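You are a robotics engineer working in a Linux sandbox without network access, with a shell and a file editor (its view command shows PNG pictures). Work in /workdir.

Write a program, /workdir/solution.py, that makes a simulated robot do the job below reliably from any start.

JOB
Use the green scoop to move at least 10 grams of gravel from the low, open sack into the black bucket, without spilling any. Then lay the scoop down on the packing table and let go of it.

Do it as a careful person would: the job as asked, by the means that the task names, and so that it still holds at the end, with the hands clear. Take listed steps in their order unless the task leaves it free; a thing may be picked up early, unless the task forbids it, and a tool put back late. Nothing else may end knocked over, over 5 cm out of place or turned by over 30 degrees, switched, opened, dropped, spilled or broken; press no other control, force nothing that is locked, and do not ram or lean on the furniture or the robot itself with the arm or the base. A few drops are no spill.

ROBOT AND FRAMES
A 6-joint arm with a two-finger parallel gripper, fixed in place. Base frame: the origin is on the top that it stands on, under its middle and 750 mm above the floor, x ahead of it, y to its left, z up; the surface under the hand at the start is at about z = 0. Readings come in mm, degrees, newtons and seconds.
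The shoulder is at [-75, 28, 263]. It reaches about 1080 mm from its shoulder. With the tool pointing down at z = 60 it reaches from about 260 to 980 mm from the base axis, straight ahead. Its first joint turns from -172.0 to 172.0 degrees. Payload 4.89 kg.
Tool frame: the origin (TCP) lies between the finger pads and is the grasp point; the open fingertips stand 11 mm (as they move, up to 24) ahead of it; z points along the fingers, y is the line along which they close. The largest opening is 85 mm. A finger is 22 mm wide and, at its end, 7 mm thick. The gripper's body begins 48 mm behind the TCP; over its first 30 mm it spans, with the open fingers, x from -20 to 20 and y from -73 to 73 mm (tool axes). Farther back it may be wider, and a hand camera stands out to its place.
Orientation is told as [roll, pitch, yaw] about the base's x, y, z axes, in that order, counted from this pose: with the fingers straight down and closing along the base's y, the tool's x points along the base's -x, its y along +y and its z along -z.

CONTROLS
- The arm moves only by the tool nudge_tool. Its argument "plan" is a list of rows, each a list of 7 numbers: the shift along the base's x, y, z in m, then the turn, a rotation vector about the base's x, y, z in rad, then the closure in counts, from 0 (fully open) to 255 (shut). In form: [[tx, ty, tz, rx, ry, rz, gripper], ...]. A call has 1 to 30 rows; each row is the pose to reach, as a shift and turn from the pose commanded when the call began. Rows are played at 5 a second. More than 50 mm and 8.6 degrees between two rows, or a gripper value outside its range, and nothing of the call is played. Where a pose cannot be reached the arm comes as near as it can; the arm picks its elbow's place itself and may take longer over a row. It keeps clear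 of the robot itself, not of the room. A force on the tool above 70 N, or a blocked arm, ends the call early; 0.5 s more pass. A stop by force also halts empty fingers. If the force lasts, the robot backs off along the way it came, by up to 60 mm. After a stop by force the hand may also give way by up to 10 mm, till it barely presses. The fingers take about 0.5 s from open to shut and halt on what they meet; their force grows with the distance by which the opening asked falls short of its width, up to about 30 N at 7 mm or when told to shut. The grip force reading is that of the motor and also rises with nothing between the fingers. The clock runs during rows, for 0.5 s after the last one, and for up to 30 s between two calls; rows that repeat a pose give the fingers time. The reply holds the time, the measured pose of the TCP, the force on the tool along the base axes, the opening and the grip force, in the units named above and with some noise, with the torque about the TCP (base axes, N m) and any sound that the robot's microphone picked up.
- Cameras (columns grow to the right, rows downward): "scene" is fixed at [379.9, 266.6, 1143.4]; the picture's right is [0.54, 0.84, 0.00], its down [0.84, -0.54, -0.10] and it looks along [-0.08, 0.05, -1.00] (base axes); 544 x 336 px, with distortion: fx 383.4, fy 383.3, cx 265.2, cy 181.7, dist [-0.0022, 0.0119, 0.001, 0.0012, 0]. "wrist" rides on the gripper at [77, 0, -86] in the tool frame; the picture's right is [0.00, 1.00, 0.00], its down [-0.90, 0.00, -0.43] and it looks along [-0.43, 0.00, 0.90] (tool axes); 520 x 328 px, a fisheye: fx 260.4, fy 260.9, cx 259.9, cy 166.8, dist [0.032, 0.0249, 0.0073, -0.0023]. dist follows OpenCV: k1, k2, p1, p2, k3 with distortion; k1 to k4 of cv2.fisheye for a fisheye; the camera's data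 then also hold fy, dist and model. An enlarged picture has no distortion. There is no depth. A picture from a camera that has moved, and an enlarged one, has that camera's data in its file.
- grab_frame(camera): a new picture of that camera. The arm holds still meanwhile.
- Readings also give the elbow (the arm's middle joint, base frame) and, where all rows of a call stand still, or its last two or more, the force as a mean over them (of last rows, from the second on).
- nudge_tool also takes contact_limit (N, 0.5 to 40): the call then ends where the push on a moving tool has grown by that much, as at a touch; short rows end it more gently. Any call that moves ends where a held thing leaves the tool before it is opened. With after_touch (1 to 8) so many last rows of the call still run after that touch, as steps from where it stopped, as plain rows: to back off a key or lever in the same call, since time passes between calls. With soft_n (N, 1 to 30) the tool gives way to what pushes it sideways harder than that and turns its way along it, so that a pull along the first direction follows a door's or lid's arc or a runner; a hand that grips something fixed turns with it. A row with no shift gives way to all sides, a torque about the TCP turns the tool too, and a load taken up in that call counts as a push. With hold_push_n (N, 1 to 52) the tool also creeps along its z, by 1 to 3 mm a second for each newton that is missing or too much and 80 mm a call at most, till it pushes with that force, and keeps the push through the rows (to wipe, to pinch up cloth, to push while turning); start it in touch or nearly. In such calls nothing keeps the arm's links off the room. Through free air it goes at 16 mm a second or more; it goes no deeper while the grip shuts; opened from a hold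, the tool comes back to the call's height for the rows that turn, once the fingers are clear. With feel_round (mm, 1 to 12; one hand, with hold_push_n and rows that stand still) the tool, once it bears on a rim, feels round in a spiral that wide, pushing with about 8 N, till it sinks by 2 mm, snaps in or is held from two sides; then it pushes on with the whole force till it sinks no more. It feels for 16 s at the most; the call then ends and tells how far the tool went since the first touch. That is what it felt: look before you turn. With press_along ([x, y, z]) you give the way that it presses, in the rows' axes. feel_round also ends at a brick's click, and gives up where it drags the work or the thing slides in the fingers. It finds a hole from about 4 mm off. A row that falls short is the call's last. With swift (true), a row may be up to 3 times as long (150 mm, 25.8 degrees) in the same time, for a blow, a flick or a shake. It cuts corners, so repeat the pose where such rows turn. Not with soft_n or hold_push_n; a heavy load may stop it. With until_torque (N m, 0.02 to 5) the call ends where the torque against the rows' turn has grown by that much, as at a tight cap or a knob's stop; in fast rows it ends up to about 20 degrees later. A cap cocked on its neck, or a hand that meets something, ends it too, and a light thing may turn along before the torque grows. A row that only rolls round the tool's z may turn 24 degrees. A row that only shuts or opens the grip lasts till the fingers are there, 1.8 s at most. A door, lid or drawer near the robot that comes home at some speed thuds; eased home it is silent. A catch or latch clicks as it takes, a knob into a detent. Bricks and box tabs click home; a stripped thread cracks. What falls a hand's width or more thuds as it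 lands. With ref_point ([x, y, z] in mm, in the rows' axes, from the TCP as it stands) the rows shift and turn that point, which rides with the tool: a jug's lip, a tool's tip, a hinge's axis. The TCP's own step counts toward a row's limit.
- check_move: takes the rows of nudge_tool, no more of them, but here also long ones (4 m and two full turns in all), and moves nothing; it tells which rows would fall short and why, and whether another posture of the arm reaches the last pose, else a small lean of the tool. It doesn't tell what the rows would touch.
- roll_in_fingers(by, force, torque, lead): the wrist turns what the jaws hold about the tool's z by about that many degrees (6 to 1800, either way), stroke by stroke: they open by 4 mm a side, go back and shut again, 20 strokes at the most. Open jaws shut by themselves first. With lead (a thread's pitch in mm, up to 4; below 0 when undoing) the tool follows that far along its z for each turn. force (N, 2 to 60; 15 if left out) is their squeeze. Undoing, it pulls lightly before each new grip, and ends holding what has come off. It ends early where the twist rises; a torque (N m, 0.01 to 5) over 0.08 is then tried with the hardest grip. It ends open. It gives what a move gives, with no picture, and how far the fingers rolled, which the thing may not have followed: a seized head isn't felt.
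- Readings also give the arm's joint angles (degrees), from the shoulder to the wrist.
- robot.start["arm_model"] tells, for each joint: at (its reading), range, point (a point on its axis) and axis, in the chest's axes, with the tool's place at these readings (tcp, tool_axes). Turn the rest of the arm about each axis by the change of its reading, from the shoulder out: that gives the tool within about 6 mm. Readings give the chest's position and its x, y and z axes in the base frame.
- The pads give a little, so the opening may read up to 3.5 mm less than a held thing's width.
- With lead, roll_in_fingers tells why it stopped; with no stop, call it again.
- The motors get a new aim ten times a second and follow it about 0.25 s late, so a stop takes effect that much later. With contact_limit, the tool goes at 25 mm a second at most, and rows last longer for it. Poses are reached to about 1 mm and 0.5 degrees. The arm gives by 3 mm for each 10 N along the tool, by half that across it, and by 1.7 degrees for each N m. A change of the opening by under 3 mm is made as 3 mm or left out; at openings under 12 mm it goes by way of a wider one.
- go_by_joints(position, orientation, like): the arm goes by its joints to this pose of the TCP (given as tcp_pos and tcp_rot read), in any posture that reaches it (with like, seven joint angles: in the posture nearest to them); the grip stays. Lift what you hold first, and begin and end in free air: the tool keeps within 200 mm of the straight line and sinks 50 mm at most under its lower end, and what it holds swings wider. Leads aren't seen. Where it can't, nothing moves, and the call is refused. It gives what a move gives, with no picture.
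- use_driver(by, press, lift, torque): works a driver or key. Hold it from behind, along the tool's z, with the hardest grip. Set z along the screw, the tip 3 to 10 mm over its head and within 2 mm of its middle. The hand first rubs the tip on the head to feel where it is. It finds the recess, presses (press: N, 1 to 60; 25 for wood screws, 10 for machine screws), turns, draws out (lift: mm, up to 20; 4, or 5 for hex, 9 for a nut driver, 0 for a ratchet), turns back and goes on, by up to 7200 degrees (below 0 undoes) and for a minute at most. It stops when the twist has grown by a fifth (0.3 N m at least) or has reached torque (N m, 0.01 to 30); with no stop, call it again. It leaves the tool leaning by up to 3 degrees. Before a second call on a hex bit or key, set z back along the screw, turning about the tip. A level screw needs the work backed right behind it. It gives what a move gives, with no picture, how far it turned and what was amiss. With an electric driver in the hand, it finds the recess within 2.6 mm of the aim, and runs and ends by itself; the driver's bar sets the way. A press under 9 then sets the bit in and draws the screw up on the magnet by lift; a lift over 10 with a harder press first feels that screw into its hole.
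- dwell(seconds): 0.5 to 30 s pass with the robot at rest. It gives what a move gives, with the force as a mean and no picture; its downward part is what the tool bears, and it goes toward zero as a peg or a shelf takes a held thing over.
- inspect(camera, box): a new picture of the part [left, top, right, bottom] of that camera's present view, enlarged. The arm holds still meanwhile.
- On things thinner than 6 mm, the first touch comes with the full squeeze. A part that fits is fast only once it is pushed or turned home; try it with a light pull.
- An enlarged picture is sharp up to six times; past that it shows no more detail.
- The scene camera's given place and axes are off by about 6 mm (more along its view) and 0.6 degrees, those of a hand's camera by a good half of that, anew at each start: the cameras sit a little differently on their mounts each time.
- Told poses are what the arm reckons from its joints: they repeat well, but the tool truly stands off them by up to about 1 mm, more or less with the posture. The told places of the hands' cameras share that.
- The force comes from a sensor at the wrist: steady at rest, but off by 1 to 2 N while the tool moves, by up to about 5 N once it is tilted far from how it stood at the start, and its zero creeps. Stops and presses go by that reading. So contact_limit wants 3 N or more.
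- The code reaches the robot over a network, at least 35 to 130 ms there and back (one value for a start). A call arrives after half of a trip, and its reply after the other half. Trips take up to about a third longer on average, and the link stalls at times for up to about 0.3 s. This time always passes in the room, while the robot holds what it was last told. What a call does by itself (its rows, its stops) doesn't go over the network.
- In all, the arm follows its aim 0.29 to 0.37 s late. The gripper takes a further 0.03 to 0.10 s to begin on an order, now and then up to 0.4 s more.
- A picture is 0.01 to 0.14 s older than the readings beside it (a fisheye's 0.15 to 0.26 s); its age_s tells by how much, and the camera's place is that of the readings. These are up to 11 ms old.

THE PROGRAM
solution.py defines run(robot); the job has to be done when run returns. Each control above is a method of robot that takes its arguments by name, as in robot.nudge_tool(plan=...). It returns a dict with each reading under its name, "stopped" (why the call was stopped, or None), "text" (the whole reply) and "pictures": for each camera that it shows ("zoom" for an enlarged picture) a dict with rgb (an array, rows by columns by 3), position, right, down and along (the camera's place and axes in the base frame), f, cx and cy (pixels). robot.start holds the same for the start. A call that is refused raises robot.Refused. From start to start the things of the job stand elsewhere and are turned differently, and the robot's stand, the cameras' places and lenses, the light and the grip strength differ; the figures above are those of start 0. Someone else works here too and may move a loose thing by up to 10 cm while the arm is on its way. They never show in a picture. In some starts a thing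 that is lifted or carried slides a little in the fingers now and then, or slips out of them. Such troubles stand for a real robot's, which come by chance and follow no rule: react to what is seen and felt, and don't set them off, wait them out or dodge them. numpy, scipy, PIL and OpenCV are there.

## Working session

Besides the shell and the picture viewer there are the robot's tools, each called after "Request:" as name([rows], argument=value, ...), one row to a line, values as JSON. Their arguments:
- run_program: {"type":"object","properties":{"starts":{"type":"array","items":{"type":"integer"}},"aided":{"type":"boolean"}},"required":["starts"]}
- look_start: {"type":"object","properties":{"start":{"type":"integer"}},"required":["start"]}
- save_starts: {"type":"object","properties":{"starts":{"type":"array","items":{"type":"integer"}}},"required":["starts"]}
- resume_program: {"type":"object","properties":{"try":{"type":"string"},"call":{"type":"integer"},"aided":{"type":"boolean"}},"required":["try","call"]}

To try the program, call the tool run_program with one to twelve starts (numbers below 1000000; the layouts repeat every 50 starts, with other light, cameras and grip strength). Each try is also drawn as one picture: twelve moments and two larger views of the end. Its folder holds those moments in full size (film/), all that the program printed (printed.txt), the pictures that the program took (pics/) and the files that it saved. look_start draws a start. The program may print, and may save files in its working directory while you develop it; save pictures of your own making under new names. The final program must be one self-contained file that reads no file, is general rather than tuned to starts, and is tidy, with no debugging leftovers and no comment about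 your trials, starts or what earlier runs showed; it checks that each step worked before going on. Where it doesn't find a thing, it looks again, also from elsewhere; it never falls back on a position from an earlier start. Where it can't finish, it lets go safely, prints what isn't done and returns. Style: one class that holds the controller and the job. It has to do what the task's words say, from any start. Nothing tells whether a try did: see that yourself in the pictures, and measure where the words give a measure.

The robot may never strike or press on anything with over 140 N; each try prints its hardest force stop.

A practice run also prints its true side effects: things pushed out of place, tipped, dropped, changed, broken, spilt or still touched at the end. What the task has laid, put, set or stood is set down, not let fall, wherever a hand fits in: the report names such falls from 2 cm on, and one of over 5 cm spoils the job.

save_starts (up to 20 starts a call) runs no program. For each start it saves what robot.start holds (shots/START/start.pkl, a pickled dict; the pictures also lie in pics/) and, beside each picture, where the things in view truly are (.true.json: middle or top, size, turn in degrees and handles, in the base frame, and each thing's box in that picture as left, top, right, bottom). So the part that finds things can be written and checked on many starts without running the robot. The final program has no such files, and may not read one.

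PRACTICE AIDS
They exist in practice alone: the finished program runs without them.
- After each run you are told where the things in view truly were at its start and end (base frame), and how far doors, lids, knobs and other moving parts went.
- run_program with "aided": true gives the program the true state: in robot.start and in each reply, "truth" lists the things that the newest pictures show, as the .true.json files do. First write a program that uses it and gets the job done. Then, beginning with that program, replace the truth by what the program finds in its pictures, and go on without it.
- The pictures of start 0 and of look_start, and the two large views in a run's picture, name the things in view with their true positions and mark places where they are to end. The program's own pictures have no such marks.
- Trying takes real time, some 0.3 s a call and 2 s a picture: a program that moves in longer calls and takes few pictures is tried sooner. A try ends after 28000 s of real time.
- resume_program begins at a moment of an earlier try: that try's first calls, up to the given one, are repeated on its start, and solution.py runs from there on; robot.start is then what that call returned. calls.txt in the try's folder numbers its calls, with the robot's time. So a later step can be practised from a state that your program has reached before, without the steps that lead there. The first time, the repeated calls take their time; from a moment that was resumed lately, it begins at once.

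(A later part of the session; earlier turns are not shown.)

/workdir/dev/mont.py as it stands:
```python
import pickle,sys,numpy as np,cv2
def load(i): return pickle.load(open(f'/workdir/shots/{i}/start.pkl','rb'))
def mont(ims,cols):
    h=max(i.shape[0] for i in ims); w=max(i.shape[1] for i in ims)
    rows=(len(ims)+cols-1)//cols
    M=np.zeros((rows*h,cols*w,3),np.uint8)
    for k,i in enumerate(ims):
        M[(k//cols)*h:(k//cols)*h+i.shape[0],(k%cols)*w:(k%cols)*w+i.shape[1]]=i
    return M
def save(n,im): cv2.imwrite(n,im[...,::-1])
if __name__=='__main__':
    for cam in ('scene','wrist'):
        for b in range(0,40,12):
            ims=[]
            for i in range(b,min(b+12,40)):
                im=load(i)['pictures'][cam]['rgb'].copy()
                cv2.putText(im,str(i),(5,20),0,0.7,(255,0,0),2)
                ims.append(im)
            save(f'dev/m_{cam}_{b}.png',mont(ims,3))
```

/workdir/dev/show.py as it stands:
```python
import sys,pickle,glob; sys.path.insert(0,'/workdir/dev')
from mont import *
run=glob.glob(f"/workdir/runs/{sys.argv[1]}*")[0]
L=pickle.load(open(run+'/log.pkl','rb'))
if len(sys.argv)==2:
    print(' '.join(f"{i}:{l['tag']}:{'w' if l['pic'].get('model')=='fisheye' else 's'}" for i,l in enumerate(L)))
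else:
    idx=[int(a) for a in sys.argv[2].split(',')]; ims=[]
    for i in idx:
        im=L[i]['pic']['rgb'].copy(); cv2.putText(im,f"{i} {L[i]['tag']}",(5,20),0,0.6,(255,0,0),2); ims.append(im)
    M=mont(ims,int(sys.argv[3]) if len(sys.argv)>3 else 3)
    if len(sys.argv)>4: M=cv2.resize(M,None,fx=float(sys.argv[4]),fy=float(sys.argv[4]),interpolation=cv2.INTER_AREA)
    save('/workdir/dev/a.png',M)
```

Request:
run_program(starts=[1028,1029,1030,1031,1032,1033,1034,1035,1036,1038,1039,1051], aided=true)

```text
start 1028: the program ran to its end; ended at 136 s after 93 calls; force stops 0; side effects: none; picture: runs/034_start1028/film.png
truly, at the start (base frame, mm): plastic scoop middle [95.0, 597.0, 21.0], turned -57.0 degrees; open gravel sack middle [566.0, 463.0, 68.0], turned -90.0 degrees; bucket middle [265.0, 332.0, 105.0], turned -90.0 degrees; packing table top top [294.0, -18.0, 0.0], turned -90.0 degrees; bucket handle middle [159.0, 332.0, 184.0], turned to 93.0 degrees (shut 93.0, open -93.0); polythene bag middle [410.0, 86.0, 35.0]; sack collar middle [659.0, 464.0, 166.0], its own corners [[567.0, 616.0, 131.0], [566.0, 314.0, 131.0], [694.0, 382.0, 226.0], [692.0, 563.0, 211.0]], 18% lying open; polythene bag middle [404.0, 86.0, 32.0]; polythene bag middle [406.0, 90.0, 28.0]; polythene bag pack middle [407.0, 90.0, 20.0], turned -91.0 degrees; small glass tank middle [628.0, 228.0, 83.0], turned -90.0 degrees; polythene bag pack middle [387.0, 103.0, 7.0], turned -91.0 degrees
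truly, at the end (base frame, mm): plastic scoop middle [75.0, 552.0, 21.0], turned 0.0 degrees; open gravel sack middle [566.0, 463.0, 68.0], turned -90.0 degrees; bucket middle [265.0, 332.0, 105.0], turned -90.0 degrees; packing table top top [294.0, -18.0, 0.0], turned -90.0 degrees; right near flap middle [320.0, 786.0, 200.0], turned to 0.1 degrees (shut 90.0, open 0.0); bucket handle middle [159.0, 332.0, 184.0], turned to 93.0 degrees (shut 93.0, open -93.0); right lower flap middle [366.0, 787.0, 197.0], turned to 0.0 degrees (shut 90.0, open 0.0); box near wall middle [319.0, 858.0, 200.0], turned to -0.0 degrees (shut 0.0, open 90.0); twisted tape scrap middle [165.0, 768.0, 3.0], turned -112.0 degrees; tape roll middle [337.0, 694.0, 46.0], turned to -0.0 degrees (shut 0.0, open 360.0); tape dispenser middle [319.0, 691.0, 27.0], turned -79.0 degrees; top flat box middle [365.0, 858.0, 197.0], turned -89.0 degrees; left near flap middle [319.0, 930.0, 200.0], turned to 0.1 degrees (shut 90.0, open 0.0); flat cardboard box middle [423.0, 855.0, 192.0], turned -91.0 degrees; flat cardboard box middle [420.0, 858.0, 186.0], turned -89.0 degrees; flat cardboard box middle [418.0, 858.0, 179.0], turned -90.0 degrees
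truly, parts that move: bucket handle turns from 93 (shut) to -93 (open) degrees: 93 at the start, 93 to 93 on the way, 93 at the end; right near flap turns from 90 (shut) to 0 (open) degrees: 0.1 at the start, 0.1 to 0.1 on the way, 0.1 at the end; right upper flap turns from 90 (shut) to 0 (open) degrees: 0.4 at the start, 0.4 to 0.4 on the way, 0.4 at the end; right far flap turns from 90 (shut) to 0 (open) degrees: 0 at the start, 0 to 0 on the way, 0 at the end; right lower flap turns from 90 (shut) to 0 (open) degrees: 0 at the start, 0 to 0 on the way, 0 at the end; box near wall turns from 0 (shut) to 90 (open) degrees: -0 at the start, -0 to -0 on the way, -0 at the end; left near flap turns from 90 (shut) to 0 (open) degrees: 0.1 at the start, 0.1 to 0.1 on the way, 0.1 at the end; tape roll turns from 0 (shut) to 360 (open) degrees: -0 at the start, -0 to -0 on the way, -0 at the end
loads ['34.9'] digs 1 delivered 81.0

start 1029: the program ran to its end; ended at 127 s after 85 calls; force stops 0; side effects: none; picture: runs/034_start1029/film.png
truly, at the start (base frame, mm): plastic scoop middle [83.0, 482.0, 21.0], turned 90.0 degrees; open gravel sack middle [566.0, 464.0, 68.0], turned -90.0 degrees; bucket middle [258.0, 326.0, 105.0], turned 90.0 degrees; packing table top top [294.0, -17.0, 0.0], turned -90.0 degrees; small glass tank middle [640.0, 113.0, 83.0], turned -90.0 degrees; small glass tank middle [628.0, 228.0, 83.0], turned -90.0 degrees; bucket handle middle [364.0, 326.0, 184.0], turned to 93.0 degrees (shut 93.0, open -93.0); sack collar middle [659.0, 464.0, 166.0], its own corners [[567.0, 616.0, 131.0], [566.0, 314.0, 131.0], [694.0, 382.0, 226.0], [692.0, 564.0, 211.0]], 18% lying open; polythene bag middle [410.0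, 86.0, 35.0]; polythene bag middle [404.0, 86.0, 32.0]; sewn gravel sack middle [586.0, -169.0, 195.0], turned -97.0 degrees; polythene bag middle [406.0, 90.0, 28.0]; polythene bag pack middle [407.0, 90.0, 20.0], turned -91.0 degrees
truly, at the end (base frame, mm): plastic scoop middle [77.0, 479.0, 21.0], turned 2.0 degrees; open gravel sack middle [566.0, 464.0, 68.0], turned -90.0 degrees; bucket middle [259.0, 328.0, 105.0], turned 90.0 degrees; packing table top top [294.0, -17.0, 0.0], turned -90.0 degrees; right near flap middle [320.0, 786.0, 200.0], turned to 0.1 degrees (shut 90.0, open 0.0); bucket handle middle [365.0, 327.0, 184.0], turned to 93.0 degrees (shut 93.0, open -93.0); right lower flap middle [366.0, 787.0, 197.0], turned to 0.0 degrees (shut 90.0, open 0.0); twisted tape scrap middle [165.0, 768.0, 3.0], turned -112.0 degrees; tape roll middle [337.0, 694.0, 46.0], turned to -0.0 degrees (shut 0.0, open 360.0); tape dispenser middle [319.0, 691.0, 27.0], turned -79.0 degrees; box near wall middle [319.0, 858.0, 200.0], turned to -0.0 degrees (shut 0.0, open 90.0)
truly, parts that move: bucket handle turns from 93 (shut) to -93 (open) degrees: 93 at the start, 93 to 93 on the way, 93 at the end; right upper flap turns from 90 (shut) to 0 (open) degrees: 0.4 at the start, 0.4 to 0.4 on the way, 0.4 at the end; right lower flap turns from 90 (shut) to 0 (open) degrees: 0 at the start, 0 to 0 on the way, 0 at the end; right near flap turns from 90 (shut) to 0 (open) degrees: 0.1 at the start, 0.1 to 0.1 on the way, 0.1 at the end; tape roll turns from 0 (shut) to 360 (open) degrees: -0 at the start, -0 to -0 on the way, -0 at the end; right far flap turns from 90 (shut) to 0 (open) degrees: 0 at the start, 0 to 0 on the way, 0 at the end; box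 near wall turns from 0 (shut) to 90 (open) degrees: -0 at the start, -0 to -0 on the way, -0 at the end; on/off key slides from 0 (shut) to 2 (open) mm: -0 at the start, -0 to -0 on the way, -0 at the end
loads ['24.9'] digs 1 delivered 64.5

start 1030: the program ran to its end; ended at 133 s after 92 calls; force stops 0; side effects: none; picture: runs/034_start1030/film.png
truly, at the start (base frame, mm): plastic scoop middle [110.0, 479.0, 21.0], turned -167.0 degrees; open gravel sack middle [566.0, 413.0, 68.0], turned -90.0 degrees; bucket middle [300.0, 260.0, 105.0], turned -90.0 degrees; packing table top top [294.0, -68.0, 0.0], turned -90.0 degrees; bucket handle middle [194.0, 260.0, 184.0], turned to 93.0 degrees (shut 93.0, open -93.0); sack collar middle [659.0, 414.0, 166.0], its own corners [[567.0, 566.0, 131.0], [566.0, 264.0, 131.0], [694.0, 332.0, 226.0], [692.0, 513.0, 211.0]], 18% lying open; right lower flap middle [366.0, 737.0, 197.0], turned to 0.0 degrees (shut 90.0, open 0.0); right near flap middle [320.0, 736.0, 200.0], turned to 0.1 degrees (shut 90.0, open 0.0)
truly, at the end (base frame, mm): plastic scoop middle [76.0, 443.0, 21.0], turned 1.0 degrees; open gravel sack middle [566.0, 413.0, 68.0], turned -90.0 degrees; bucket middle [300.0, 260.0, 105.0], turned -90.0 degrees; packing table top top [294.0, -68.0, 0.0], turned -90.0 degrees; bucket handle middle [194.0, 260.0, 184.0], turned to 93.0 degrees (shut 93.0, open -93.0); right near flap middle [320.0, 736.0, 200.0], turned to 0.1 degrees (shut 90.0, open 0.0); right lower flap middle [366.0, 737.0, 197.0], turned to 0.0 degrees (shut 90.0, open 0.0); twisted tape scrap middle [165.0, 718.0, 3.0], turned -112.0 degrees; box near wall middle [319.0, 808.0, 200.0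], turned to -0.0 degrees (shut 0.0, open 90.0); tape roll middle [337.0, 644.0, 46.0], turned to -0.0 degrees (shut 0.0, open 360.0); tape dispenser middle [319.0, 641.0, 27.0], turned -79.0 degrees
truly, parts that move: bucket handle turns from 93 (shut) to -93 (open) degrees: 93 at the start, 93 to 93 on the way, 93 at the end; right lower flap turns from 90 (shut) to 0 (open) degrees: 0 at the start, 0 to 0 on the way, 0 at the end; right near flap turns from 90 (shut) to 0 (open) degrees: 0.1 at the start, 0.1 to 0.1 on the way, 0.1 at the end; right upper flap turns from 90 (shut) to 0 (open) degrees: 0.4 at the start, 0.4 to 0.4 on the way, 0.4 at the end; right far flap turns from 90 (shut) to 0 (open) degrees: 0 at the start, 0 to 0 on the way, 0 at the end; box near wall turns from 0 (shut) to 90 (open) degrees: -0 at the start, -0 to -0 on the way, -0 at the end; tape roll turns from 0 (shut) to 360 (open) degrees: -0 at the start, -0 to -0 on the way, -0 at the end; left near flap turns from 90 (shut) to 0 (open) degrees: 0.1 at the start, 0.1 to 0.1 on the way, 0.1 at the end
loads ['33.2'] digs 1 delivered 66.0

start 1031: the program ran to its end; ended at 179 s after 155 calls; force stops 0; side effects: none; picture: runs/034_start1031/film.png
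truly, at the start (base frame, mm): plastic scoop middle [69.0, 490.0, 21.0], turned -109.0 degrees; open gravel sack middle [566.0, 513.0, 68.0], turned -90.0 degrees; bucket middle [300.0, 360.0, 105.0], turned -90.0 degrees; packing table top top [294.0, 32.0, 0.0], turned -90.0 degrees; small glass tank middle [640.0, 163.0, 83.0], turned -91.0 degrees; small glass tank middle [628.0, 278.0, 83.0], turned -90.0 degrees; sewn gravel sack middle [586.0, -119.0, 195.0], turned -97.0 degrees; polythene bag middle [410.0, 136.0, 35.0]; polythene bag middle [404.0, 136.0, 32.0]; polythene bag middle [406.0, 140.0, 28.0]; polythene bag pack middle [407.0, 140.0, 20.0], turned -91.0 degrees; polythene bag pack middle [387.0, 153.0, 7.0], turned -91.0 degrees
truly, at the end (base frame, mm): plastic scoop middle [183.0, 546.0, 21.0], turned 1.0 degrees; open gravel sack middle [566.0, 513.0, 68.0], turned -90.0 degrees; bucket middle [301.0, 360.0, 105.0], turned -90.0 degrees; packing table top top [294.0, 32.0, 0.0], turned -90.0 degrees; bucket handle middle [195.0, 359.0, 184.0], turned to 93.0 degrees (shut 93.0, open -93.0); right near flap middle [320.0, 836.0, 200.0], turned to 0.1 degrees (shut 90.0, open 0.0); right lower flap middle [366.0, 837.0, 197.0], turned to 0.0 degrees (shut 90.0, open 0.0); tape roll middle [337.0, 744.0, 46.0], turned to -0.0 degrees (shut 0.0, open 360.0); box near wall middle [319.0, 908.0, 200.0], turned to -0.0 degrees (shut 0.0, open 90.0); tape dispenser middle [319.0, 741.0, 27.0], turned -79.0 degrees; right upper flap middle [482.0, 838.0, 200.0], turned to 0.4 degrees (shut 90.0, open 0.0); twisted tape scrap middle [165.0, 818.0, 3.0], turned -112.0 degrees; flat cardboard box middle [423.0, 905.0, 192.0], turned -91.0 degrees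; flat cardboard box middle [420.0, 908.0, 186.0], turned -89.0 degrees; flat cardboard box middle [418.0, 908.0, 179.0], turned -90.0 degrees; flat cardboard box middle [415.0, 904.0, 167.0], turned -90.0 degrees
truly, parts that move: bucket handle turns from 93 (shut) to -93 (open) degrees: 93 at the start, 93 to 93 on the way, 93 at the end; right upper flap turns from 90 (shut) to 0 (open) degrees: 0.4 at the start, 0.4 to 0.4 on the way, 0.4 at the end; right lower flap turns from 90 (shut) to 0 (open) degrees: 0 at the start, 0 to 0 on the way, 0 at the end; right near flap turns from 90 (shut) to 0 (open) degrees: 0.1 at the start, 0.1 to 0.1 on the way, 0.1 at the end; right far flap turns from 90 (shut) to 0 (open) degrees: 0 at the start, 0 to 0 on the way, 0 at the end; tape roll turns from 0 (shut) to 360 (open) degrees: -0 at the start, -0 to -0 on the way, -0 at the end; box near wall turns from 0 (shut) to 90 (open) degrees: -0 at the start, -0 to -0 on the way, -0 at the end
LOST take_scoop stopped in row 12: the held thing left the tool; the commanded pose is now the measured one 30.6 [84.0, 535.8, 363.1] [0.0, 24.8, 71.1] [0.7, 0.4, -0.5] [-0.11, 0.08, -0.07] 0.0 20.8
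HEARD take_scoop 30.6 ['heard: thud']
Trouble: the scoop has left the fingers.
Trouble: the bucket is no longer to be seen.
Trouble: the bucket is no longer to be seen.
Trouble: the bucket is no longer to be seen.
loads ['42.8'] digs 1 delivered 118.5

start 1032: the program ran to its end; ended at 133 s after 92 calls; force stops 0; side effects: none; picture: runs/034_start1032/film.png
truly, at the start (base frame, mm): plastic scoop middle [194.0, 510.0, 21.0], turned 176.0 degrees; open gravel sack middle [566.0, 413.0, 68.0], turned -90.0 degrees; bucket middle [300.0, 260.0, 105.0], turned -90.0 degrees; packing table top top [294.0, -68.0, 0.0], turned -90.0 degrees; bucket handle middle [194.0, 260.0, 184.0], turned to 93.0 degrees (shut 93.0, open -93.0); right near flap middle [320.0, 736.0, 200.0], turned to 0.1 degrees (shut 90.0, open 0.0); right lower flap middle [366.0, 737.0, 197.0], turned to 0.0 degrees (shut 90.0, open 0.0)
truly, at the end (base frame, mm): plastic scoop middle [181.0, 504.0, 21.0], turned 0.0 degrees; open gravel sack middle [566.0, 413.0, 68.0], turned -90.0 degrees; bucket middle [300.0, 260.0, 105.0], turned -90.0 degrees; packing table top top [294.0, -68.0, 0.0], turned -90.0 degrees; right near flap middle [320.0, 736.0, 200.0], turned to 0.1 degrees (shut 90.0, open 0.0); right lower flap middle [366.0, 737.0, 197.0], turned to 0.0 degrees (shut 90.0, open 0.0); box near wall middle [319.0, 808.0, 200.0], turned to -0.0 degrees (shut 0.0, open 90.0); tape roll middle [337.0, 644.0, 46.0], turned to -0.0 degrees (shut 0.0, open 360.0); bucket handle middle [194.0, 260.0, 184.0], turned to 93.0 degrees (shut 93.0, open -93.0); tape dispenser middle [319.0, 641.0, 27.0], turned -79.0 degrees; flat cardboard box middle [423.0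, 805.0, 192.0], turned -91.0 degrees; right upper flap middle [482.0, 738.0, 200.0], turned to 0.4 degrees (shut 90.0, open 0.0); flat cardboard box middle [420.0, 808.0, 186.0], turned -89.0 degrees; flat cardboard box middle [418.0, 808.0, 179.0], turned -90.0 degrees; left near flap middle [319.0, 880.0, 200.0], turned to 0.1 degrees (shut 90.0, open 0.0); twisted tape scrap middle [165.0, 718.0, 3.0], turned -112.0 degrees
truly, parts that move: bucket handle turns from 93 (shut) to -93 (open) degrees: 93 at the start, 93 to 93 on the way, 93 at the end; right near flap turns from 90 (shut) to 0 (open) degrees: 0.1 at the start, 0.1 to 0.1 on the way, 0.1 at the end; right lower flap turns from 90 (shut) to 0 (open) degrees: 0 at the start, 0 to 0 on the way, 0 at the end; right upper flap turns from 90 (shut) to 0 (open) degrees: 0.4 at the start, 0.4 to 0.4 on the way, 0.4 at the end; right far flap turns from 90 (shut) to 0 (open) degrees: 0 at the start, 0 to 0 on the way, 0 at the end; box near wall turns from 0 (shut) to 90 (open) degrees: -0 at the start, -0 to -0 on the way, -0 at the end; tape roll turns from 0 (shut) to 360 (open) degrees: -0 at the start, -0 to -0 on the way, -0 at the end; left near flap turns from 90 (shut) to 0 (open) degrees: 0.1 at the start, 0.1 to 0.1 on the way, 0.1 at the end
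loads ['74.4'] digs 1 delivered 105.0

start 1033: the program ran to its end; ended at 133 s after 85 calls; force stops 0; side effects: none; picture: runs/034_start1033/film.png
truly, at the start (base frame, mm): plastic scoop middle [67.0, 612.0, 21.0], turned -52.0 degrees; open gravel sack middle [566.0, 463.0, 68.0], turned -90.0 degrees; bucket middle [300.0, 310.0, 105.0], turned -90.0 degrees; packing table top top [294.0, -18.0, 0.0], turned -90.0 degrees; bucket handle middle [194.0, 310.0, 184.0], turned to 93.0 degrees (shut 93.0, open -93.0)
truly, at the end (base frame, mm): plastic scoop middle [80.0, 549.0, 21.0], turned 0.0 degrees; open gravel sack middle [566.0, 463.0, 68.0], turned -90.0 degrees; bucket middle [300.0, 310.0, 105.0], turned -90.0 degrees; packing table top top [294.0, -18.0, 0.0], turned -90.0 degrees; right near flap middle [320.0, 786.0, 200.0], turned to 0.1 degrees (shut 90.0, open 0.0); bucket handle middle [194.0, 310.0, 184.0], turned to 93.0 degrees (shut 93.0, open -93.0); right lower flap middle [366.0, 787.0, 197.0], turned to 0.0 degrees (shut 90.0, open 0.0); box near wall middle [319.0, 858.0, 200.0], turned to -0.0 degrees (shut 0.0, open 90.0); twisted tape scrap middle [165.0, 768.0, 3.0], turned -112.0 degrees; tape roll middle [337.0, 694.0, 46.0], turned to -0.0 degrees (shut 0.0, open 360.0); tape dispenser middle [319.0, 691.0, 27.0], turned -79.0 degrees; top flat box middle [365.0, 858.0, 197.0], turned -89.0 degrees; left near flap middle [319.0, 930.0, 200.0], turned to 0.1 degrees (shut 90.0, open 0.0); flat cardboard box middle [423.0, 855.0, 192.0], turned -91.0 degrees; flat cardboard box middle [420.0, 858.0, 186.0], turned -89.0 degrees; flat cardboard box middle [418.0, 858.0, 179.0], turned -90.0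 degrees
truly, parts that move: bucket handle turns from 93 (shut) to -93 (open) degrees: 93 at the start, 93 to 93 on the way, 93 at the end; right lower flap turns from 90 (shut) to 0 (open) degrees: 0 at the start, 0 to 0 on the way, 0 at the end; right near flap turns from 90 (shut) to 0 (open) degrees: 0.1 at the start, 0.1 to 0.1 on the way, 0.1 at the end; tape roll turns from 0 (shut) to 360 (open) degrees: -0 at the start, -0 to -0 on the way, -0 at the end; right upper flap turns from 90 (shut) to 0 (open) degrees: 0.4 at the start, 0.4 to 0.4 on the way, 0.4 at the end; right far flap turns from 90 (shut) to 0 (open) degrees: 0 at the start, 0 to 0 on the way, 0 at the end; box near wall turns from 0 (shut) to 90 (open) degrees: -0 at the start, -0 to -0 on the way, -0 at the end; left near flap turns from 90 (shut) to 0 (open) degrees: 0.1 at the start, 0.1 to 0.1 on the way, 0.1 at the end
loads ['47.5'] digs 1 delivered 90.0

start 1034: the program ran to its end; ended at 137 s after 85 calls; force stops 0; side effects: none; picture: runs/034_start1034/film.png
truly, at the start (base frame, mm): plastic scoop middle [66.0, 445.0, 21.0], turned 57.0 degrees; open gravel sack middle [566.0, 413.0, 68.0], turned -90.0 degrees; bucket middle [300.0, 260.0, 105.0], turned -90.0 degrees; packing table top top [294.0, -68.0, 0.0], turned -90.0 degrees; right near flap middle [320.0, 736.0, 200.0], turned to 0.1 degrees (shut 90.0, open 0.0); box near wall middle [319.0, 808.0, 200.0], turned to -0.0 degrees (shut 0.0, open 90.0); right lower flap middle [366.0, 737.0, 197.0], turned to 0.0 degrees (shut 90.0, open 0.0); twisted tape scrap middle [165.0, 718.0, 3.0], turned -112.0 degrees; left near flap middle [319.0, 880.0, 200.0], turned to 0.1 degrees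 (shut 90.0, open 0.0); bucket handle middle [194.0, 260.0, 184.0], turned to 93.0 degrees (shut 93.0, open -93.0); tape roll middle [337.0, 644.0, 46.0], turned to -0.0 degrees (shut 0.0, open 360.0); tape dispenser middle [319.0, 641.0, 27.0], turned -79.0 degrees; left lower flap middle [365.0, 880.0, 197.0], turned to 0.0 degrees (shut 90.0, open 0.0); flat cardboard box middle [423.0, 805.0, 192.0], turned -91.0 degrees; flat cardboard box middle [420.0, 808.0, 186.0], turned -89.0 degrees; flat cardboard box middle [418.0, 808.0, 179.0], turned -90.0 degrees
truly, at the end (base frame, mm): plastic scoop middle [81.0, 448.0, 21.0], turned 1.0 degrees; open gravel sack middle [566.0, 413.0, 68.0], turned -90.0 degrees; bucket middle [300.0, 260.0, 105.0], turned -90.0 degrees; packing table top top [294.0, -68.0, 0.0], turned -90.0 degrees; bucket handle middle [194.0, 260.0, 184.0], turned to 93.0 degrees (shut 93.0, open -93.0); right near flap middle [320.0, 736.0, 200.0], turned to 0.1 degrees (shut 90.0, open 0.0); right lower flap middle [366.0, 737.0, 197.0], turned to 0.0 degrees (shut 90.0, open 0.0); twisted tape scrap middle [165.0, 718.0, 3.0], turned -112.0 degrees; box near wall middle [319.0, 808.0, 200.0], turned to -0.0 degrees (shut 0.0, open 90.0); tape roll middle [337.0, 644.0, 46.0], turned to -0.0 degrees (shut 0.0, open 360.0); tape dispenser middle [319.0, 641.0, 27.0], turned -79.0 degrees
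truly, parts that move: right near flap turns from 90 (shut) to 0 (open) degrees: 0.1 at the start, 0.1 to 0.1 on the way, 0.1 at the end; box near wall turns from 0 (shut) to 90 (open) degrees: -0 at the start, -0 to -0 on the way, -0 at the end; right lower flap turns from 90 (shut) to 0 (open) degrees: 0 at the start, 0 to 0 on the way, 0 at the end; left near flap turns from 90 (shut) to 0 (open) degrees: 0.1 at the start, 0.1 to 0.1 on the way, 0.1 at the end; bucket handle turns from 93 (shut) to -93 (open) degrees: 93 at the start, 93 to 93 on the way, 93 at the end; tape roll turns from 0 (shut) to 360 (open) degrees: -0 at the start, -0 to -0 on the way, -0 at the end; left lower flap turns from 90 (shut) to 0 (open) degrees: 0 at the start, 0 to 0 on the way, 0 at the end; right upper flap turns from 90 (shut) to 0 (open) degrees: 0.4 at the start, 0.4 to 0.4 on the way, 0.4 at the end
loads ['39.0'] digs 1 delivered 67.5

start 1035: the program ran to its end; ended at 146 s after 93 calls; force stops 0; side effects: none; picture: runs/034_start1035/film.png
truly, at the start (base frame, mm): plastic scoop middle [100.0, 592.0, 21.0], turned 75.0 degrees; open gravel sack middle [566.0, 513.0, 68.0], turned -90.0 degrees; bucket middle [300.0, 360.0, 105.0], turned -90.0 degrees; packing table top top [294.0, 32.0, 0.0], turned -90.0 degrees; bucket handle middle [194.0, 360.0, 184.0], turned to 93.0 degrees (shut 93.0, open -93.0); polythene bag middle [410.0, 136.0, 35.0]; polythene bag middle [404.0, 136.0, 32.0]
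truly, at the end (base frame, mm): plastic scoop middle [72.0, 542.0, 21.0], turned 1.0 degrees; open gravel sack middle [566.0, 513.0, 68.0], turned -90.0 degrees; bucket middle [300.0, 360.0, 105.0], turned -90.0 degrees; packing table top top [294.0, 32.0, 0.0], turned -90.0 degrees; bucket handle middle [194.0, 360.0, 184.0], turned to 93.0 degrees (shut 93.0, open -93.0); right near flap middle [320.0, 836.0, 200.0], turned to 0.1 degrees (shut 90.0, open 0.0); right lower flap middle [366.0, 837.0, 197.0], turned to 0.0 degrees (shut 90.0, open 0.0); twisted tape scrap middle [165.0, 818.0, 3.0], turned -112.0 degrees; tape roll middle [337.0, 744.0, 46.0], turned to -0.0 degrees (shut 0.0, open 360.0); box near wall middle [319.0, 908.0, 200.0], turned to -0.0 degrees (shut 0.0, open 90.0); tape dispenser middle [319.0, 741.0, 27.0], turned -79.0 degrees
truly, parts that move: bucket handle turns from 93 (shut) to -93 (open) degrees: 93 at the start, 93 to 93 on the way, 93 at the end; right upper flap turns from 90 (shut) to 0 (open) degrees: 0.4 at the start, 0.4 to 0.4 on the way, 0.4 at the end; right lower flap turns from 90 (shut) to 0 (open) degrees: 0 at the start, 0 to 0 on the way, 0 at the end; right near flap turns from 90 (shut) to 0 (open) degrees: 0.1 at the start, 0.1 to 0.1 on the way, 0.1 at the end; right far flap turns from 90 (shut) to 0 (open) degrees: 0 at the start, 0 to 0 on the way, 0 at the end; box near wall turns from 0 (shut) to 90 (open) degrees: -0 at the start, -0 to -0 on the way, -0 at the end; tape roll turns from 0 (shut) to 360 (open) degrees: -0 at the start, -0 to -0 on the way, -0 at the end; left near flap turns from 90 (shut) to 0 (open) degrees: 0.1 at the start, 0.1 to 0.1 on the way, 0.1 at the end
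loads ['21.2'] digs 1 delivered 76.5

start 1036: the program ran to its end; ended at 124 s after 84 calls; force stops 0; side effects: none; picture: runs/034_start1036/film.png
truly, at the start (base frame, mm): plastic scoop middle [245.0, 621.0, 21.0], turned -173.0 degrees; open gravel sack middle [566.0, 513.0, 68.0], turned -90.0 degrees; bucket middle [300.0, 360.0, 105.0], turned -90.0 degrees; packing table top top [294.0, 32.0, 0.0], turned -90.0 degrees; bucket handle middle [194.0, 360.0, 184.0], turned to 93.0 degrees (shut 93.0, open -93.0); polythene bag middle [410.0, 136.0, 35.0]; polythene bag middle [404.0, 136.0, 32.0]; polythene bag middle [406.0, 140.0, 28.0]; polythene bag pack middle [407.0, 140.0, 20.0], turned -91.0 degrees; small glass tank middle [628.0, 278.0, 83.0], turned -90.0 degrees; polythene bag pack middle [387.0, 153.0, 7.0], turned -91.0 degrees; sack collar middle [659.0, 514.0, 166.0], its own corners [[567.0, 666.0, 131.0], [566.0, 364.0, 131.0], [694.0, 432.0, 226.0], [692.0, 613.0, 211.0]], 18% lying open
truly, at the end (base frame, mm): plastic scoop middle [171.0, 590.0, 21.0], turned 1.0 degrees; open gravel sack middle [566.0, 513.0, 68.0], turned -90.0 degrees; bucket middle [300.0, 360.0, 105.0], turned -90.0 degrees; packing table top top [294.0, 32.0, 0.0], turned -90.0 degrees; right near flap middle [320.0, 836.0, 200.0], turned to 0.1 degrees (shut 90.0, open 0.0); right lower flap middle [366.0, 837.0, 197.0], turned to 0.0 degrees (shut 90.0, open 0.0); bucket handle middle [194.0, 360.0, 184.0], turned to 93.0 degrees (shut 93.0, open -93.0); tape roll middle [337.0, 744.0, 46.0], turned to -0.0 degrees (shut 0.0, open 360.0); tape dispenser middle [319.0, 741.0, 27.0], turned -79.0 degrees; twisted tape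 scrap middle [165.0, 818.0, 3.0], turned -112.0 degrees; right upper flap middle [482.0, 838.0, 200.0], turned to 0.4 degrees (shut 90.0, open 0.0); flat cardboard box middle [423.0, 905.0, 192.0], turned -91.0 degrees; flat cardboard box middle [420.0, 908.0, 186.0], turned -89.0 degrees; flat cardboard box middle [418.0, 908.0, 179.0], turned -90.0 degrees; flat cardboard box middle [415.0, 904.0, 167.0], turned -90.0 degrees; flat cardboard box middle [417.0, 907.0, 173.0], turned -89.0 degrees
truly, parts that move: bucket handle turns from 93 (shut) to -93 (open) degrees: 93 at the start, 93 to 93 on the way, 93 at the end; right upper flap turns from 90 (shut) to 0 (open) degrees: 0.4 at the start, 0.4 to 0.4 on the way, 0.4 at the end; right lower flap turns from 90 (shut) to 0 (open) degrees: 0 at the start, 0 to 0 on the way, 0 at the end; right near flap turns from 90 (shut) to 0 (open) degrees: 0.1 at the start, 0.1 to 0.1 on the way, 0.1 at the end; right far flap turns from 90 (shut) to 0 (open) degrees: 0 at the start, 0 to 0 on the way, 0 at the end; box near wall turns from 0 (shut) to 90 (open) degrees: -0 at the start, -0 to -0 on the way, -0 at the end; tape roll turns from 0 (shut) to 360 (open) degrees: -0 at the start, -0 to -0 on the way, -0 at the end; left near flap turns from 90 (shut) to 0 (open) degrees: 0.1 at the start, 0.1 to 0.1 on the way, 0.1 at the end
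loads ['43.9'] digs 1 delivered 90.0

start 1038: the program ran to its end; ended at 169 s after 105 calls; force stops 0; side effects: none; picture: runs/034_start1038/film.png
truly, at the start (base frame, mm): plastic scoop middle [108.0, 350.0, 21.0], turned 100.0 degrees; open gravel sack middle [566.0, 463.0, 68.0], turned -90.0 degrees; bucket middle [300.0, 310.0, 105.0], turned -90.0 degrees; packing table top top [294.0, -18.0, 0.0], turned -90.0 degrees; bucket handle middle [194.0, 310.0, 184.0], turned to 93.0 degrees (shut 93.0, open -93.0); sack collar middle [659.0, 464.0, 166.0], its own corners [[567.0, 616.0, 131.0], [566.0, 314.0, 131.0], [694.0, 382.0, 226.0], [692.0, 563.0, 211.0]], 18% lying open; right near flap middle [320.0, 786.0, 200.0], turned to 0.1 degrees (shut 90.0, open 0.0); right lower flap middle [366.0, 787.0, 197.0], turned to 0.0 degrees (shut 90.0, open 0.0)
truly, at the end (base frame, mm): plastic scoop middle [83.0, 410.0, 21.0], turned 1.0 degrees; open gravel sack middle [566.0, 463.0, 68.0], turned -90.0 degrees; bucket middle [300.0, 310.0, 105.0], turned -90.0 degrees; packing table top top [294.0, -18.0, 0.0], turned -90.0 degrees; bucket handle middle [194.0, 310.0, 184.0], turned to 93.0 degrees (shut 93.0, open -93.0); right near flap middle [320.0, 786.0, 200.0], turned to 0.1 degrees (shut 90.0, open 0.0); tape roll middle [337.0, 694.0, 46.0], turned to -0.0 degrees (shut 0.0, open 360.0); right lower flap middle [366.0, 787.0, 197.0], turned to 0.0 degrees (shut 90.0, open 0.0); tape dispenser middle [319.0, 691.0, 27.0], turned -79.0 degrees; twisted tape scrap middle [165.0, 768.0, 3.0], turned -112.0 degrees
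truly, parts that move: bucket handle turns from 93 (shut) to -93 (open) degrees: 93 at the start, 93 to 93 on the way, 93 at the end; right near flap turns from 90 (shut) to 0 (open) degrees: 0.1 at the start, 0.1 to 0.1 on the way, 0.1 at the end; right lower flap turns from 90 (shut) to 0 (open) degrees: 0 at the start, 0 to 0 on the way, 0 at the end; right upper flap turns from 90 (shut) to 0 (open) degrees: 0.4 at the start, 0.4 to 0.4 on the way, 0.4 at the end; box upper wall turns from 0 (shut) to 90 (open) degrees: 0 at the start, 0 to 0 on the way, 0 at the end; tape roll turns from 0 (shut) to 360 (open) degrees: -0 at the start, -0 to -0 on the way, -0 at the end; right far flap turns from 90 (shut) to 0 (open) degrees: 0 at the start, 0 to 0 on the way, 0 at the end; on/off key slides from 0 (shut) to 2 (open) mm: -0 at the start, -0 to -0 on the way, -0 at the end
LOST take_scoop stopped in row 6: the held thing left the tool; the commanded pose is now the measured one 35.8 [104.5, 354.7, 204.1] [-0.1, -0.1, -80.1] [0.6, -0.1, 0.0] [0.0, 0.08, 0.0] 0.0 24.1
Trouble: the scoop has left the fingers.
loads ['41.9'] digs 1 delivered 82.5

start 1039: the program ran to its end; ended at 141 s after 93 calls; force stops 0; side effects: none; picture: runs/034_start1039/film.png
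truly, at the start (base frame, mm): plastic scoop middle [46.0, 416.0, 21.0], turned 34.0 degrees; open gravel sack middle [566.0, 514.0, 68.0], turned -90.0 degrees; bucket middle [300.0, 360.0, 105.0], turned -90.0 degrees; packing table top top [294.0, 33.0, 0.0], turned -90.0 degrees; small glass tank middle [640.0, 163.0, 83.0], turned -90.0 degrees; small glass tank middle [628.0, 278.0, 83.0], turned -90.0 degrees; polythene bag middle [410.0, 136.0, 35.0]; polythene bag middle [404.0, 136.0, 32.0]; polythene bag middle [406.0, 140.0, 28.0]; sewn gravel sack middle [586.0, -119.0, 195.0], turned -97.0 degrees; polythene bag pack middle [407.0, 140.0, 20.0], turned -91.0 degrees; polythene bag pack middle [387.0, 153.0, 7.0], turned -91.0 degrees
truly, at the end (base frame, mm): plastic scoop middle [75.0, 461.0, 21.0], turned 1.0 degrees; open gravel sack middle [566.0, 514.0, 68.0], turned -90.0 degrees; bucket middle [300.0, 360.0, 105.0], turned -90.0 degrees; packing table top top [294.0, 33.0, 0.0], turned -90.0 degrees; bucket handle middle [194.0, 360.0, 184.0], turned to 93.0 degrees (shut 93.0, open -93.0); right near flap middle [320.0, 836.0, 200.0], turned to 0.1 degrees (shut 90.0, open 0.0); tape roll middle [337.0, 744.0, 46.0], turned to -0.0 degrees (shut 0.0, open 360.0); right lower flap middle [366.0, 837.0, 197.0], turned to 0.0 degrees (shut 90.0, open 0.0); tape dispenser middle [319.0, 741.0, 27.0], turned -79.0 degrees; twisted tape scrap middle [165.0, 818.0, 3.0], turned -112.0 degrees
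truly, parts that move: bucket handle turns from 93 (shut) to -93 (open) degrees: 93 at the start, 93 to 93 on the way, 93 at the end; right upper flap turns from 90 (shut) to 0 (open) degrees: 0.4 at the start, 0.4 to 0.4 on the way, 0.4 at the end; right far flap turns from 90 (shut) to 0 (open) degrees: 0 at the start, 0 to 0 on the way, 0 at the end; right lower flap turns from 90 (shut) to 0 (open) degrees: 0 at the start, 0 to 0 on the way, 0 at the end; right near flap turns from 90 (shut) to 0 (open) degrees: 0.1 at the start, 0.1 to 0.1 on the way, 0.1 at the end; tape roll turns from 0 (shut) to 360 (open) degrees: -0 at the start, -0 to -0 on the way, -0 at the end; box near wall turns from 0 (shut) to 90 (open) degrees: -0 at the start, -0 to -0 on the way, -0 at the end; on/off key slides from 0 (shut) to 2 (open) mm: -0 at the start, -0 to -0 on the way, -0 at the end
loads ['57.4'] digs 1 delivered 109.5

start 1051: the program ran to its end; ended at 179 s after 115 calls; force stops 0; side effects: none; picture: runs/034_start1051/film.png
truly, at the start (base frame, mm): plastic scoop middle [145.0, 567.0, 21.0], turned 75.0 degrees; open gravel sack middle [566.0, 463.0, 68.0], turned -90.0 degrees; bucket middle [300.0, 310.0, 105.0], turned -90.0 degrees; packing table top top [294.0, -18.0, 0.0], turned -90.0 degrees; bucket handle middle [194.0, 310.0, 184.0], turned to 93.0 degrees (shut 93.0, open -93.0); polythene bag middle [410.0, 86.0, 35.0]; polythene bag middle [404.0, 86.0, 32.0]; polythene bag middle [406.0, 90.0, 28.0]; polythene bag pack middle [407.0, 90.0, 20.0], turned -91.0 degrees; polythene bag pack middle [387.0, 103.0, 7.0], turned -91.0 degrees; sack collar middle [659.0, 464.0, 166.0], its own corners [[567.0, 616.0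, 131.0], [566.0, 314.0, 131.0], [694.0, 382.0, 226.0], [692.0, 563.0, 211.0]], 18% lying open; small glass tank middle [628.0, 228.0, 83.0], turned -90.0 degrees
truly, at the end (base frame, mm): plastic scoop middle [83.0, 539.0, 21.0], turned 1.0 degrees; open gravel sack middle [566.0, 463.0, 68.0], turned -90.0 degrees; bucket middle [300.0, 310.0, 105.0], turned -90.0 degrees; packing table top top [294.0, -18.0, 0.0], turned -90.0 degrees; right near flap middle [320.0, 786.0, 200.0], turned to 0.1 degrees (shut 90.0, open 0.0); bucket handle middle [194.0, 310.0, 184.0], turned to 93.0 degrees (shut 93.0, open -93.0); right lower flap middle [366.0, 787.0, 197.0], turned to 0.0 degrees (shut 90.0, open 0.0); box near wall middle [319.0, 858.0, 200.0], turned to -0.0 degrees (shut 0.0, open 90.0); twisted tape scrap middle [165.0, 768.0, 3.0], turned -112.0 degrees; tape roll middle [337.0, 694.0, 46.0], turned to -0.0 degrees (shut 0.0, open 360.0); tape dispenser middle [319.0, 691.0, 27.0], turned -79.0 degrees; top flat box middle [365.0, 858.0, 197.0], turned -89.0 degrees; left near flap middle [319.0, 930.0, 200.0], turned to 0.1 degrees (shut 90.0, open 0.0); flat cardboard box middle [423.0, 855.0, 192.0], turned -91.0 degrees; flat cardboard box middle [420.0, 858.0, 186.0], turned -89.0 degrees; flat cardboard box middle [415.0, 854.0, 167.0], turned -90.0 degrees
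truly, parts that move: bucket handle turns from 93 (shut) to -93 (open) degrees: 93 at the start, 93 to 93 on the way, 93 at the end; right upper flap turns from 90 (shut) to 0 (open) degrees: 0.4 at the start, 0.4 to 0.4 on the way, 0.4 at the end; right lower flap turns from 90 (shut) to 0 (open) degrees: 0 at the start, 0 to 0 on the way, 0 at the end; right far flap turns from 90 (shut) to 0 (open) degrees: 0 at the start, 0 to 0 on the way, 0 at the end; right near flap turns from 90 (shut) to 0 (open) degrees: 0.1 at the start, 0.1 to 0.1 on the way, 0.1 at the end; box near wall turns from 0 (shut) to 90 (open) degrees: -0 at the start, -0 to -0 on the way, -0 at the end; tape roll turns from 0 (shut) to 360 (open) degrees: -0 at the start, -0 to -0 on the way, -0 at the end; left near flap turns from 90 (shut) to 0 (open) degrees: 0.1 at the start, 0.1 to 0.1 on the way, 0.1 at the end
LOST take_scoop stopped in row 7: the held thing left the tool; the commanded pose is now the measured one 53.8 [49.5, 533.0, 241.6] [-0.2, 0.2, -116.6] [0.2, 0.1, -0.3] [-0.01, 0.02, -0.02] 0.0 18.7
Trouble: the scoop has left the fingers.
loads ['48.0'] digs 1 delivered 100.5
```

```bash
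cd /workdir; grep -v '^  \|^Traceback\|^$' runs/034_start1031/trace.txt | cut -c1-150 | sed -n 1,200p | grep -n 'bucket\|hover\|DONE\|scoop [0-9]' | cut -c1-150 | head -50; python3 dev/show.py 034_start1031 | cut -c1-1500; echo; grep 'play' runs/034_start1029/trace.txt | awk '{print}' | cut -c1-140 | awk '$NF<30'
```

```text
1:bucket 1 True 0.67 [302.9 357.2 208. ]
2:bucket 2 True 0.57 [302.9 360.2 208. ]
3:DONE survey 9.6 () None load 0.0 delivered 0.0 lean 0.0 scoop None {'centre': array([584.6, 508.1, 122. ]), 'back': np.float64(1.0857406258614577), 
4:scoop 5 [ 67.3 485.7 251.5] ([69.0, 490.0, 21.0], -109.0, 0)
5:bucket 6 False 0.26 [302.9 360.2 208. ]
6:bucket 7 False 0.04 [302.9 360.2 208. ]
7:scoop 7 [ 70.5 491.8 251.2] ([69.0, 490.0, 21.0], -109.0, 0)
8:scoop 8 [ 69.7 491.7 251.1] ([69.0, 490.0, 21.0], -109.0, 0)
9:scoop 9 [ 69.3 491.9 251.2] ([69.0, 490.0, 21.0], -109.0, 0)
10:scoop 10 [ 69.4 492.6 251.1] ([69.0, 490.0, 21.0], -109.0, 0)
12:scoop 12 None ([232.0, 521.0, 21.0], -121.0, 0)
13:scoop 13 [234.  521.6 239.1] ([232.0, 521.0, 21.0], -121.0, 0)
14:bucket 14 False 0.31 [302.9 360.2 208. ]
15:bucket 15 True 0.68 [302.9 360.2 208. ]
16:scoop 15 [234.2 522.4 238.9] ([232.0, 521.0, 21.0], -121.0, 0)
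17:scoop 16 [233.7 522.9 239. ] ([232.0, 521.0, 21.0], -121.0, 0)
18:scoop 17 [233.  523.1 239.1] ([232.0, 521.0, 21.0], -121.0, 0)
19:scoop 18 [232.7 523.1 239.3] ([232.0, 521.0, 21.0], -121.0, 0)
21:DONE take_scoop 53.2 () None load 0.0 delivered 0.0 lean 25.0 scoop [232.7 523.1 239.3] 
23:bucket 21 False 0.0 [302.9 360.2 208. ]
30:DONE dig 85.8 (np.float64(71.08574062586146), 44) None load 0.0 delivered 0.0 lean 74.7 scoop [232.7 523.1 239.3] 
32:DONE fill_scoop 88.4 () True load 42.8 delivered 0.0 lean 74.7 scoop [232.7 523.1 239.3] 
33:track 28 hover_over_bucket [-47.6   0.   53.6] 80.9 q 0.72 lip [299.4 399.5 270.4] pitch 6.2 c [310.3 276.9 303.5] ([309.0, 281.0, 304.0], 95.0, 6)
34:track 29 hover_over_bucket [-47.6   0.   53.6] 80.9 q 0.7 lip [298.9 405.  236. ] pitch 12.0 c [309.5 286.3 281.3] ([309.0, 291.0, 282.0], 95.0, 12
35:track 30 sight_bucket [-47.6   0.   53.6] 80.9 q 0.76 lip [298.8 406.1 288.9] pitch 0.0 c [310.  280.6 308.4] ([310.0, 285.0, 310.0], 95.0, 1)
36:bucket 30 False 0.16 [302.9 360.2 208. ]
37:bucket 31 False 0.34 [302.9 360.2 208. ]
38:track 32 sight_bucket [-47.6   0.   53.6] 80.9 q 0.73 lip [298.8 406.1 288.9] pitch 0.0 c [310.  280.6 308.4] ([310.0, 285.0, 310.0], 95.0, 1)
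39:bucket 32 False 0.16 [302.9 360.2 208. ]
40:bucket 33 False 0.34 [302.9 360.2 208. ]
41:RuntimeError: the bucket is no longer to be seen
42:RuntimeError: the bucket is no longer to be seen
43:RuntimeError: the bucket is no longer to be seen
45:track 35 hover_over_bucket [-47.6   0.   53.6] 80.9 q 0.74 lip [298.9 405.  290. ] pitch 0.0 c [310.1 279.5 309.5] ([309.0, 284.0, 310.0], 95.0, 1)
46:track 36 hover_over_bucket [-47.6   0.   53.6] 80.9 q 0.71 lip [298.9 405.  236. ] pitch 12.0 c [309.5 286.3 281.3] ([309.0, 290.0, 282.0], 95.0, 1
47:track 37 sight_bucket [-47.6   0.   53.6] 80.9 q 0.75 lip [298.9 405.  290. ] pitch 0.0 c [310.1 279.5 309.5] ([309.0, 284.0, 311.0], 95.0, 0)
48:bucket 37 False 0.16 [302.9 360.2 208. ]
49:bucket 38 False 0.34 [302.9 360.2 208. ]
50:track 39 sight_bucket [-47.6   0.   53.6] 80.9 q 0.82 lip [298.9 405.  290. ] pitch 0.0 c [310.1 279.5 309.5] ([309.0, 284.0, 311.0], 95.0, 1)
51:bucket 39 False 0.18 [302.9 360.2 208. ]
52:bucket 40 False 0.34 [302.9 360.2 208. ]
53:RuntimeError: the bucket is no longer to be seen
54:RuntimeError: the bucket is no longer to be seen
55:RuntimeError: the bucket is no longer to be seen
57:track 42 hover_over_bucket [-47.6   0.   53.6] 80.9 q 0.74 lip [298.9 405.  290. ] pitch 0.0 c [310.1 279.5 309.5] ([309.0, 284.0, 311.0], 95.0, 1)
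58:track 43 hover_over_bucket [-47.6   0.   53.6] 80.9 q 0.76 lip [298.9 405.  236. ] pitch 12.0 c [309.5 286.3 281.3] ([309.0, 291.0, 282.0], 95.0, 1
59:track 44 sight_bucket [-47.6   0.   53.6] 80.9 q 0.73 lip [298.9 405.  290. ] pitch 0.0 c [310.1 279.5 309.5] ([309.0, 284.0, 311.0], 95.0, 1)
60:bucket 44 False 0.16 [302.9 360.2 208. ]
61:bucket 45 False 0.34 [302.9 360.2 208. ]
62:track 46 sight_bucket [-47.6   0.   53.6] 80.9 q 0.76 lip [298.9 405.  290. ] pitch 0.0 c [310.1 279.5 309.5] ([309.0, 284.0, 311.0], 95.0, 1)
0:survey:s 1:survey:w 2:survey:w 3:survey:w 4:survey:w 5:take_scoop:s 6:take_scoop:w 7:take_scoop:s 8:take_scoop:w 9:take_scoop:w 10:take_scoop:w 11:take_scoop:w 12:take_scoop:s 13:take_scoop:w 14:take_scoop:w 15:take_scoop:s 16:take_scoop:w 17:take_scoop:w 18:take_scoop:w 19:take_scoop:w 20:take_scoop:w 21:fill_scoop:w 22:dig:w 23:dig:w 24:dig:w 25:dig:w 26:dig:w 27:fill_scoop:w 28:hover_over_bucket:w 29:hover_over_bucket:w 30:sight_bucket:w 31:sight_bucket:s 32:sight_bucket:w 33:sight_bucket:s 34::w 35:hover_over_bucket:w 36:hover_over_bucket:w 37:sight_bucket:w 38:sight_bucket:s 39:sight_bucket:w 40:sight_bucket:s 41::w 42:hover_over_bucket:w 43:hover_over_bucket:w 44:sight_bucket:w 45:sight_bucket:s 46:sight_bucket:w 47:sight_bucket:s 48::w 49:hover_over_bucket:w 50:hover_over_bucket:w 51:pour:w 52:pour:w 53:check_bucket:w 54:lay_down:w 55:lay_down:w 56:lay_down:w 57:lay_down:w 58:lay_down:w 59:lay_down:w 60:lay_down:s

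  play take_scoop 23.9 [84.2, 432.7, 163.6] [0.1, 25.0, -89.9] [-0.6, -1.2, 0.6] [0.14, -0.06, -0.02] 62.0 0.0 clr 13
  play take_scoop 26.1 [81.0, 439.7, 94.0] [0.1, 25.0, -89.9] [-0.6, -0.9, 0.3] [0.1, -0.07, -0.01] 62.0 0.1 clr 9
  play take_scoop 28.6 [81.8, 440.1, 58.8] [0.1, 25.0, -89.9] [-0.5, -1.5, 0.4] [0.17, -0.05, -0.01] 62.0 0.0 clr -5
  play take_scoop 30.8 [81.7, 439.7, 34.1] [0.1, 25.0, -89.9] [-0.6, -1.3, 0.1] [0.17, -0.06, -0.01] 62.0 0.0 clr -9
  play take_scoop 32.7 [81.6, 439.7, 34.2] [0.1, 25.0, -89.9] [-0.8, -0.8, 0.4] [0.14, -0.08, -0.02] 35.6 22.7 clr -9
  play take_scoop 35.0 [81.5, 439.8, 94.3] [0.1, 25.0, -89.9] [-0.5, -1.1, -1.1] [0.17, -0.04, -0.02] 35.6 22.5 clr 9
  play take_scoop 38.3 [92.2, 501.1, 363.1] [0.1, 25.0, -89.9] [-0.2, -0.6, -1.1] [0.12, -0.01, 0.0] 35.6 23.2 clr 28
  play dig 55.3 [532.3, 341.6, 222.5] [0.2, -14.9, -112.9] [-1.0, -4.6, 5.9] [-0.22, 0.11, -0.1] 35.3 22.8 clr 24
  play dig 62.3 [547.6, 379.6, 207.8] [0.1, 15.9, -112.6] [-3.6, -7.4, 4.3] [-0.05, 0.12, 0.11] 35.3 23.3 clr 24
```

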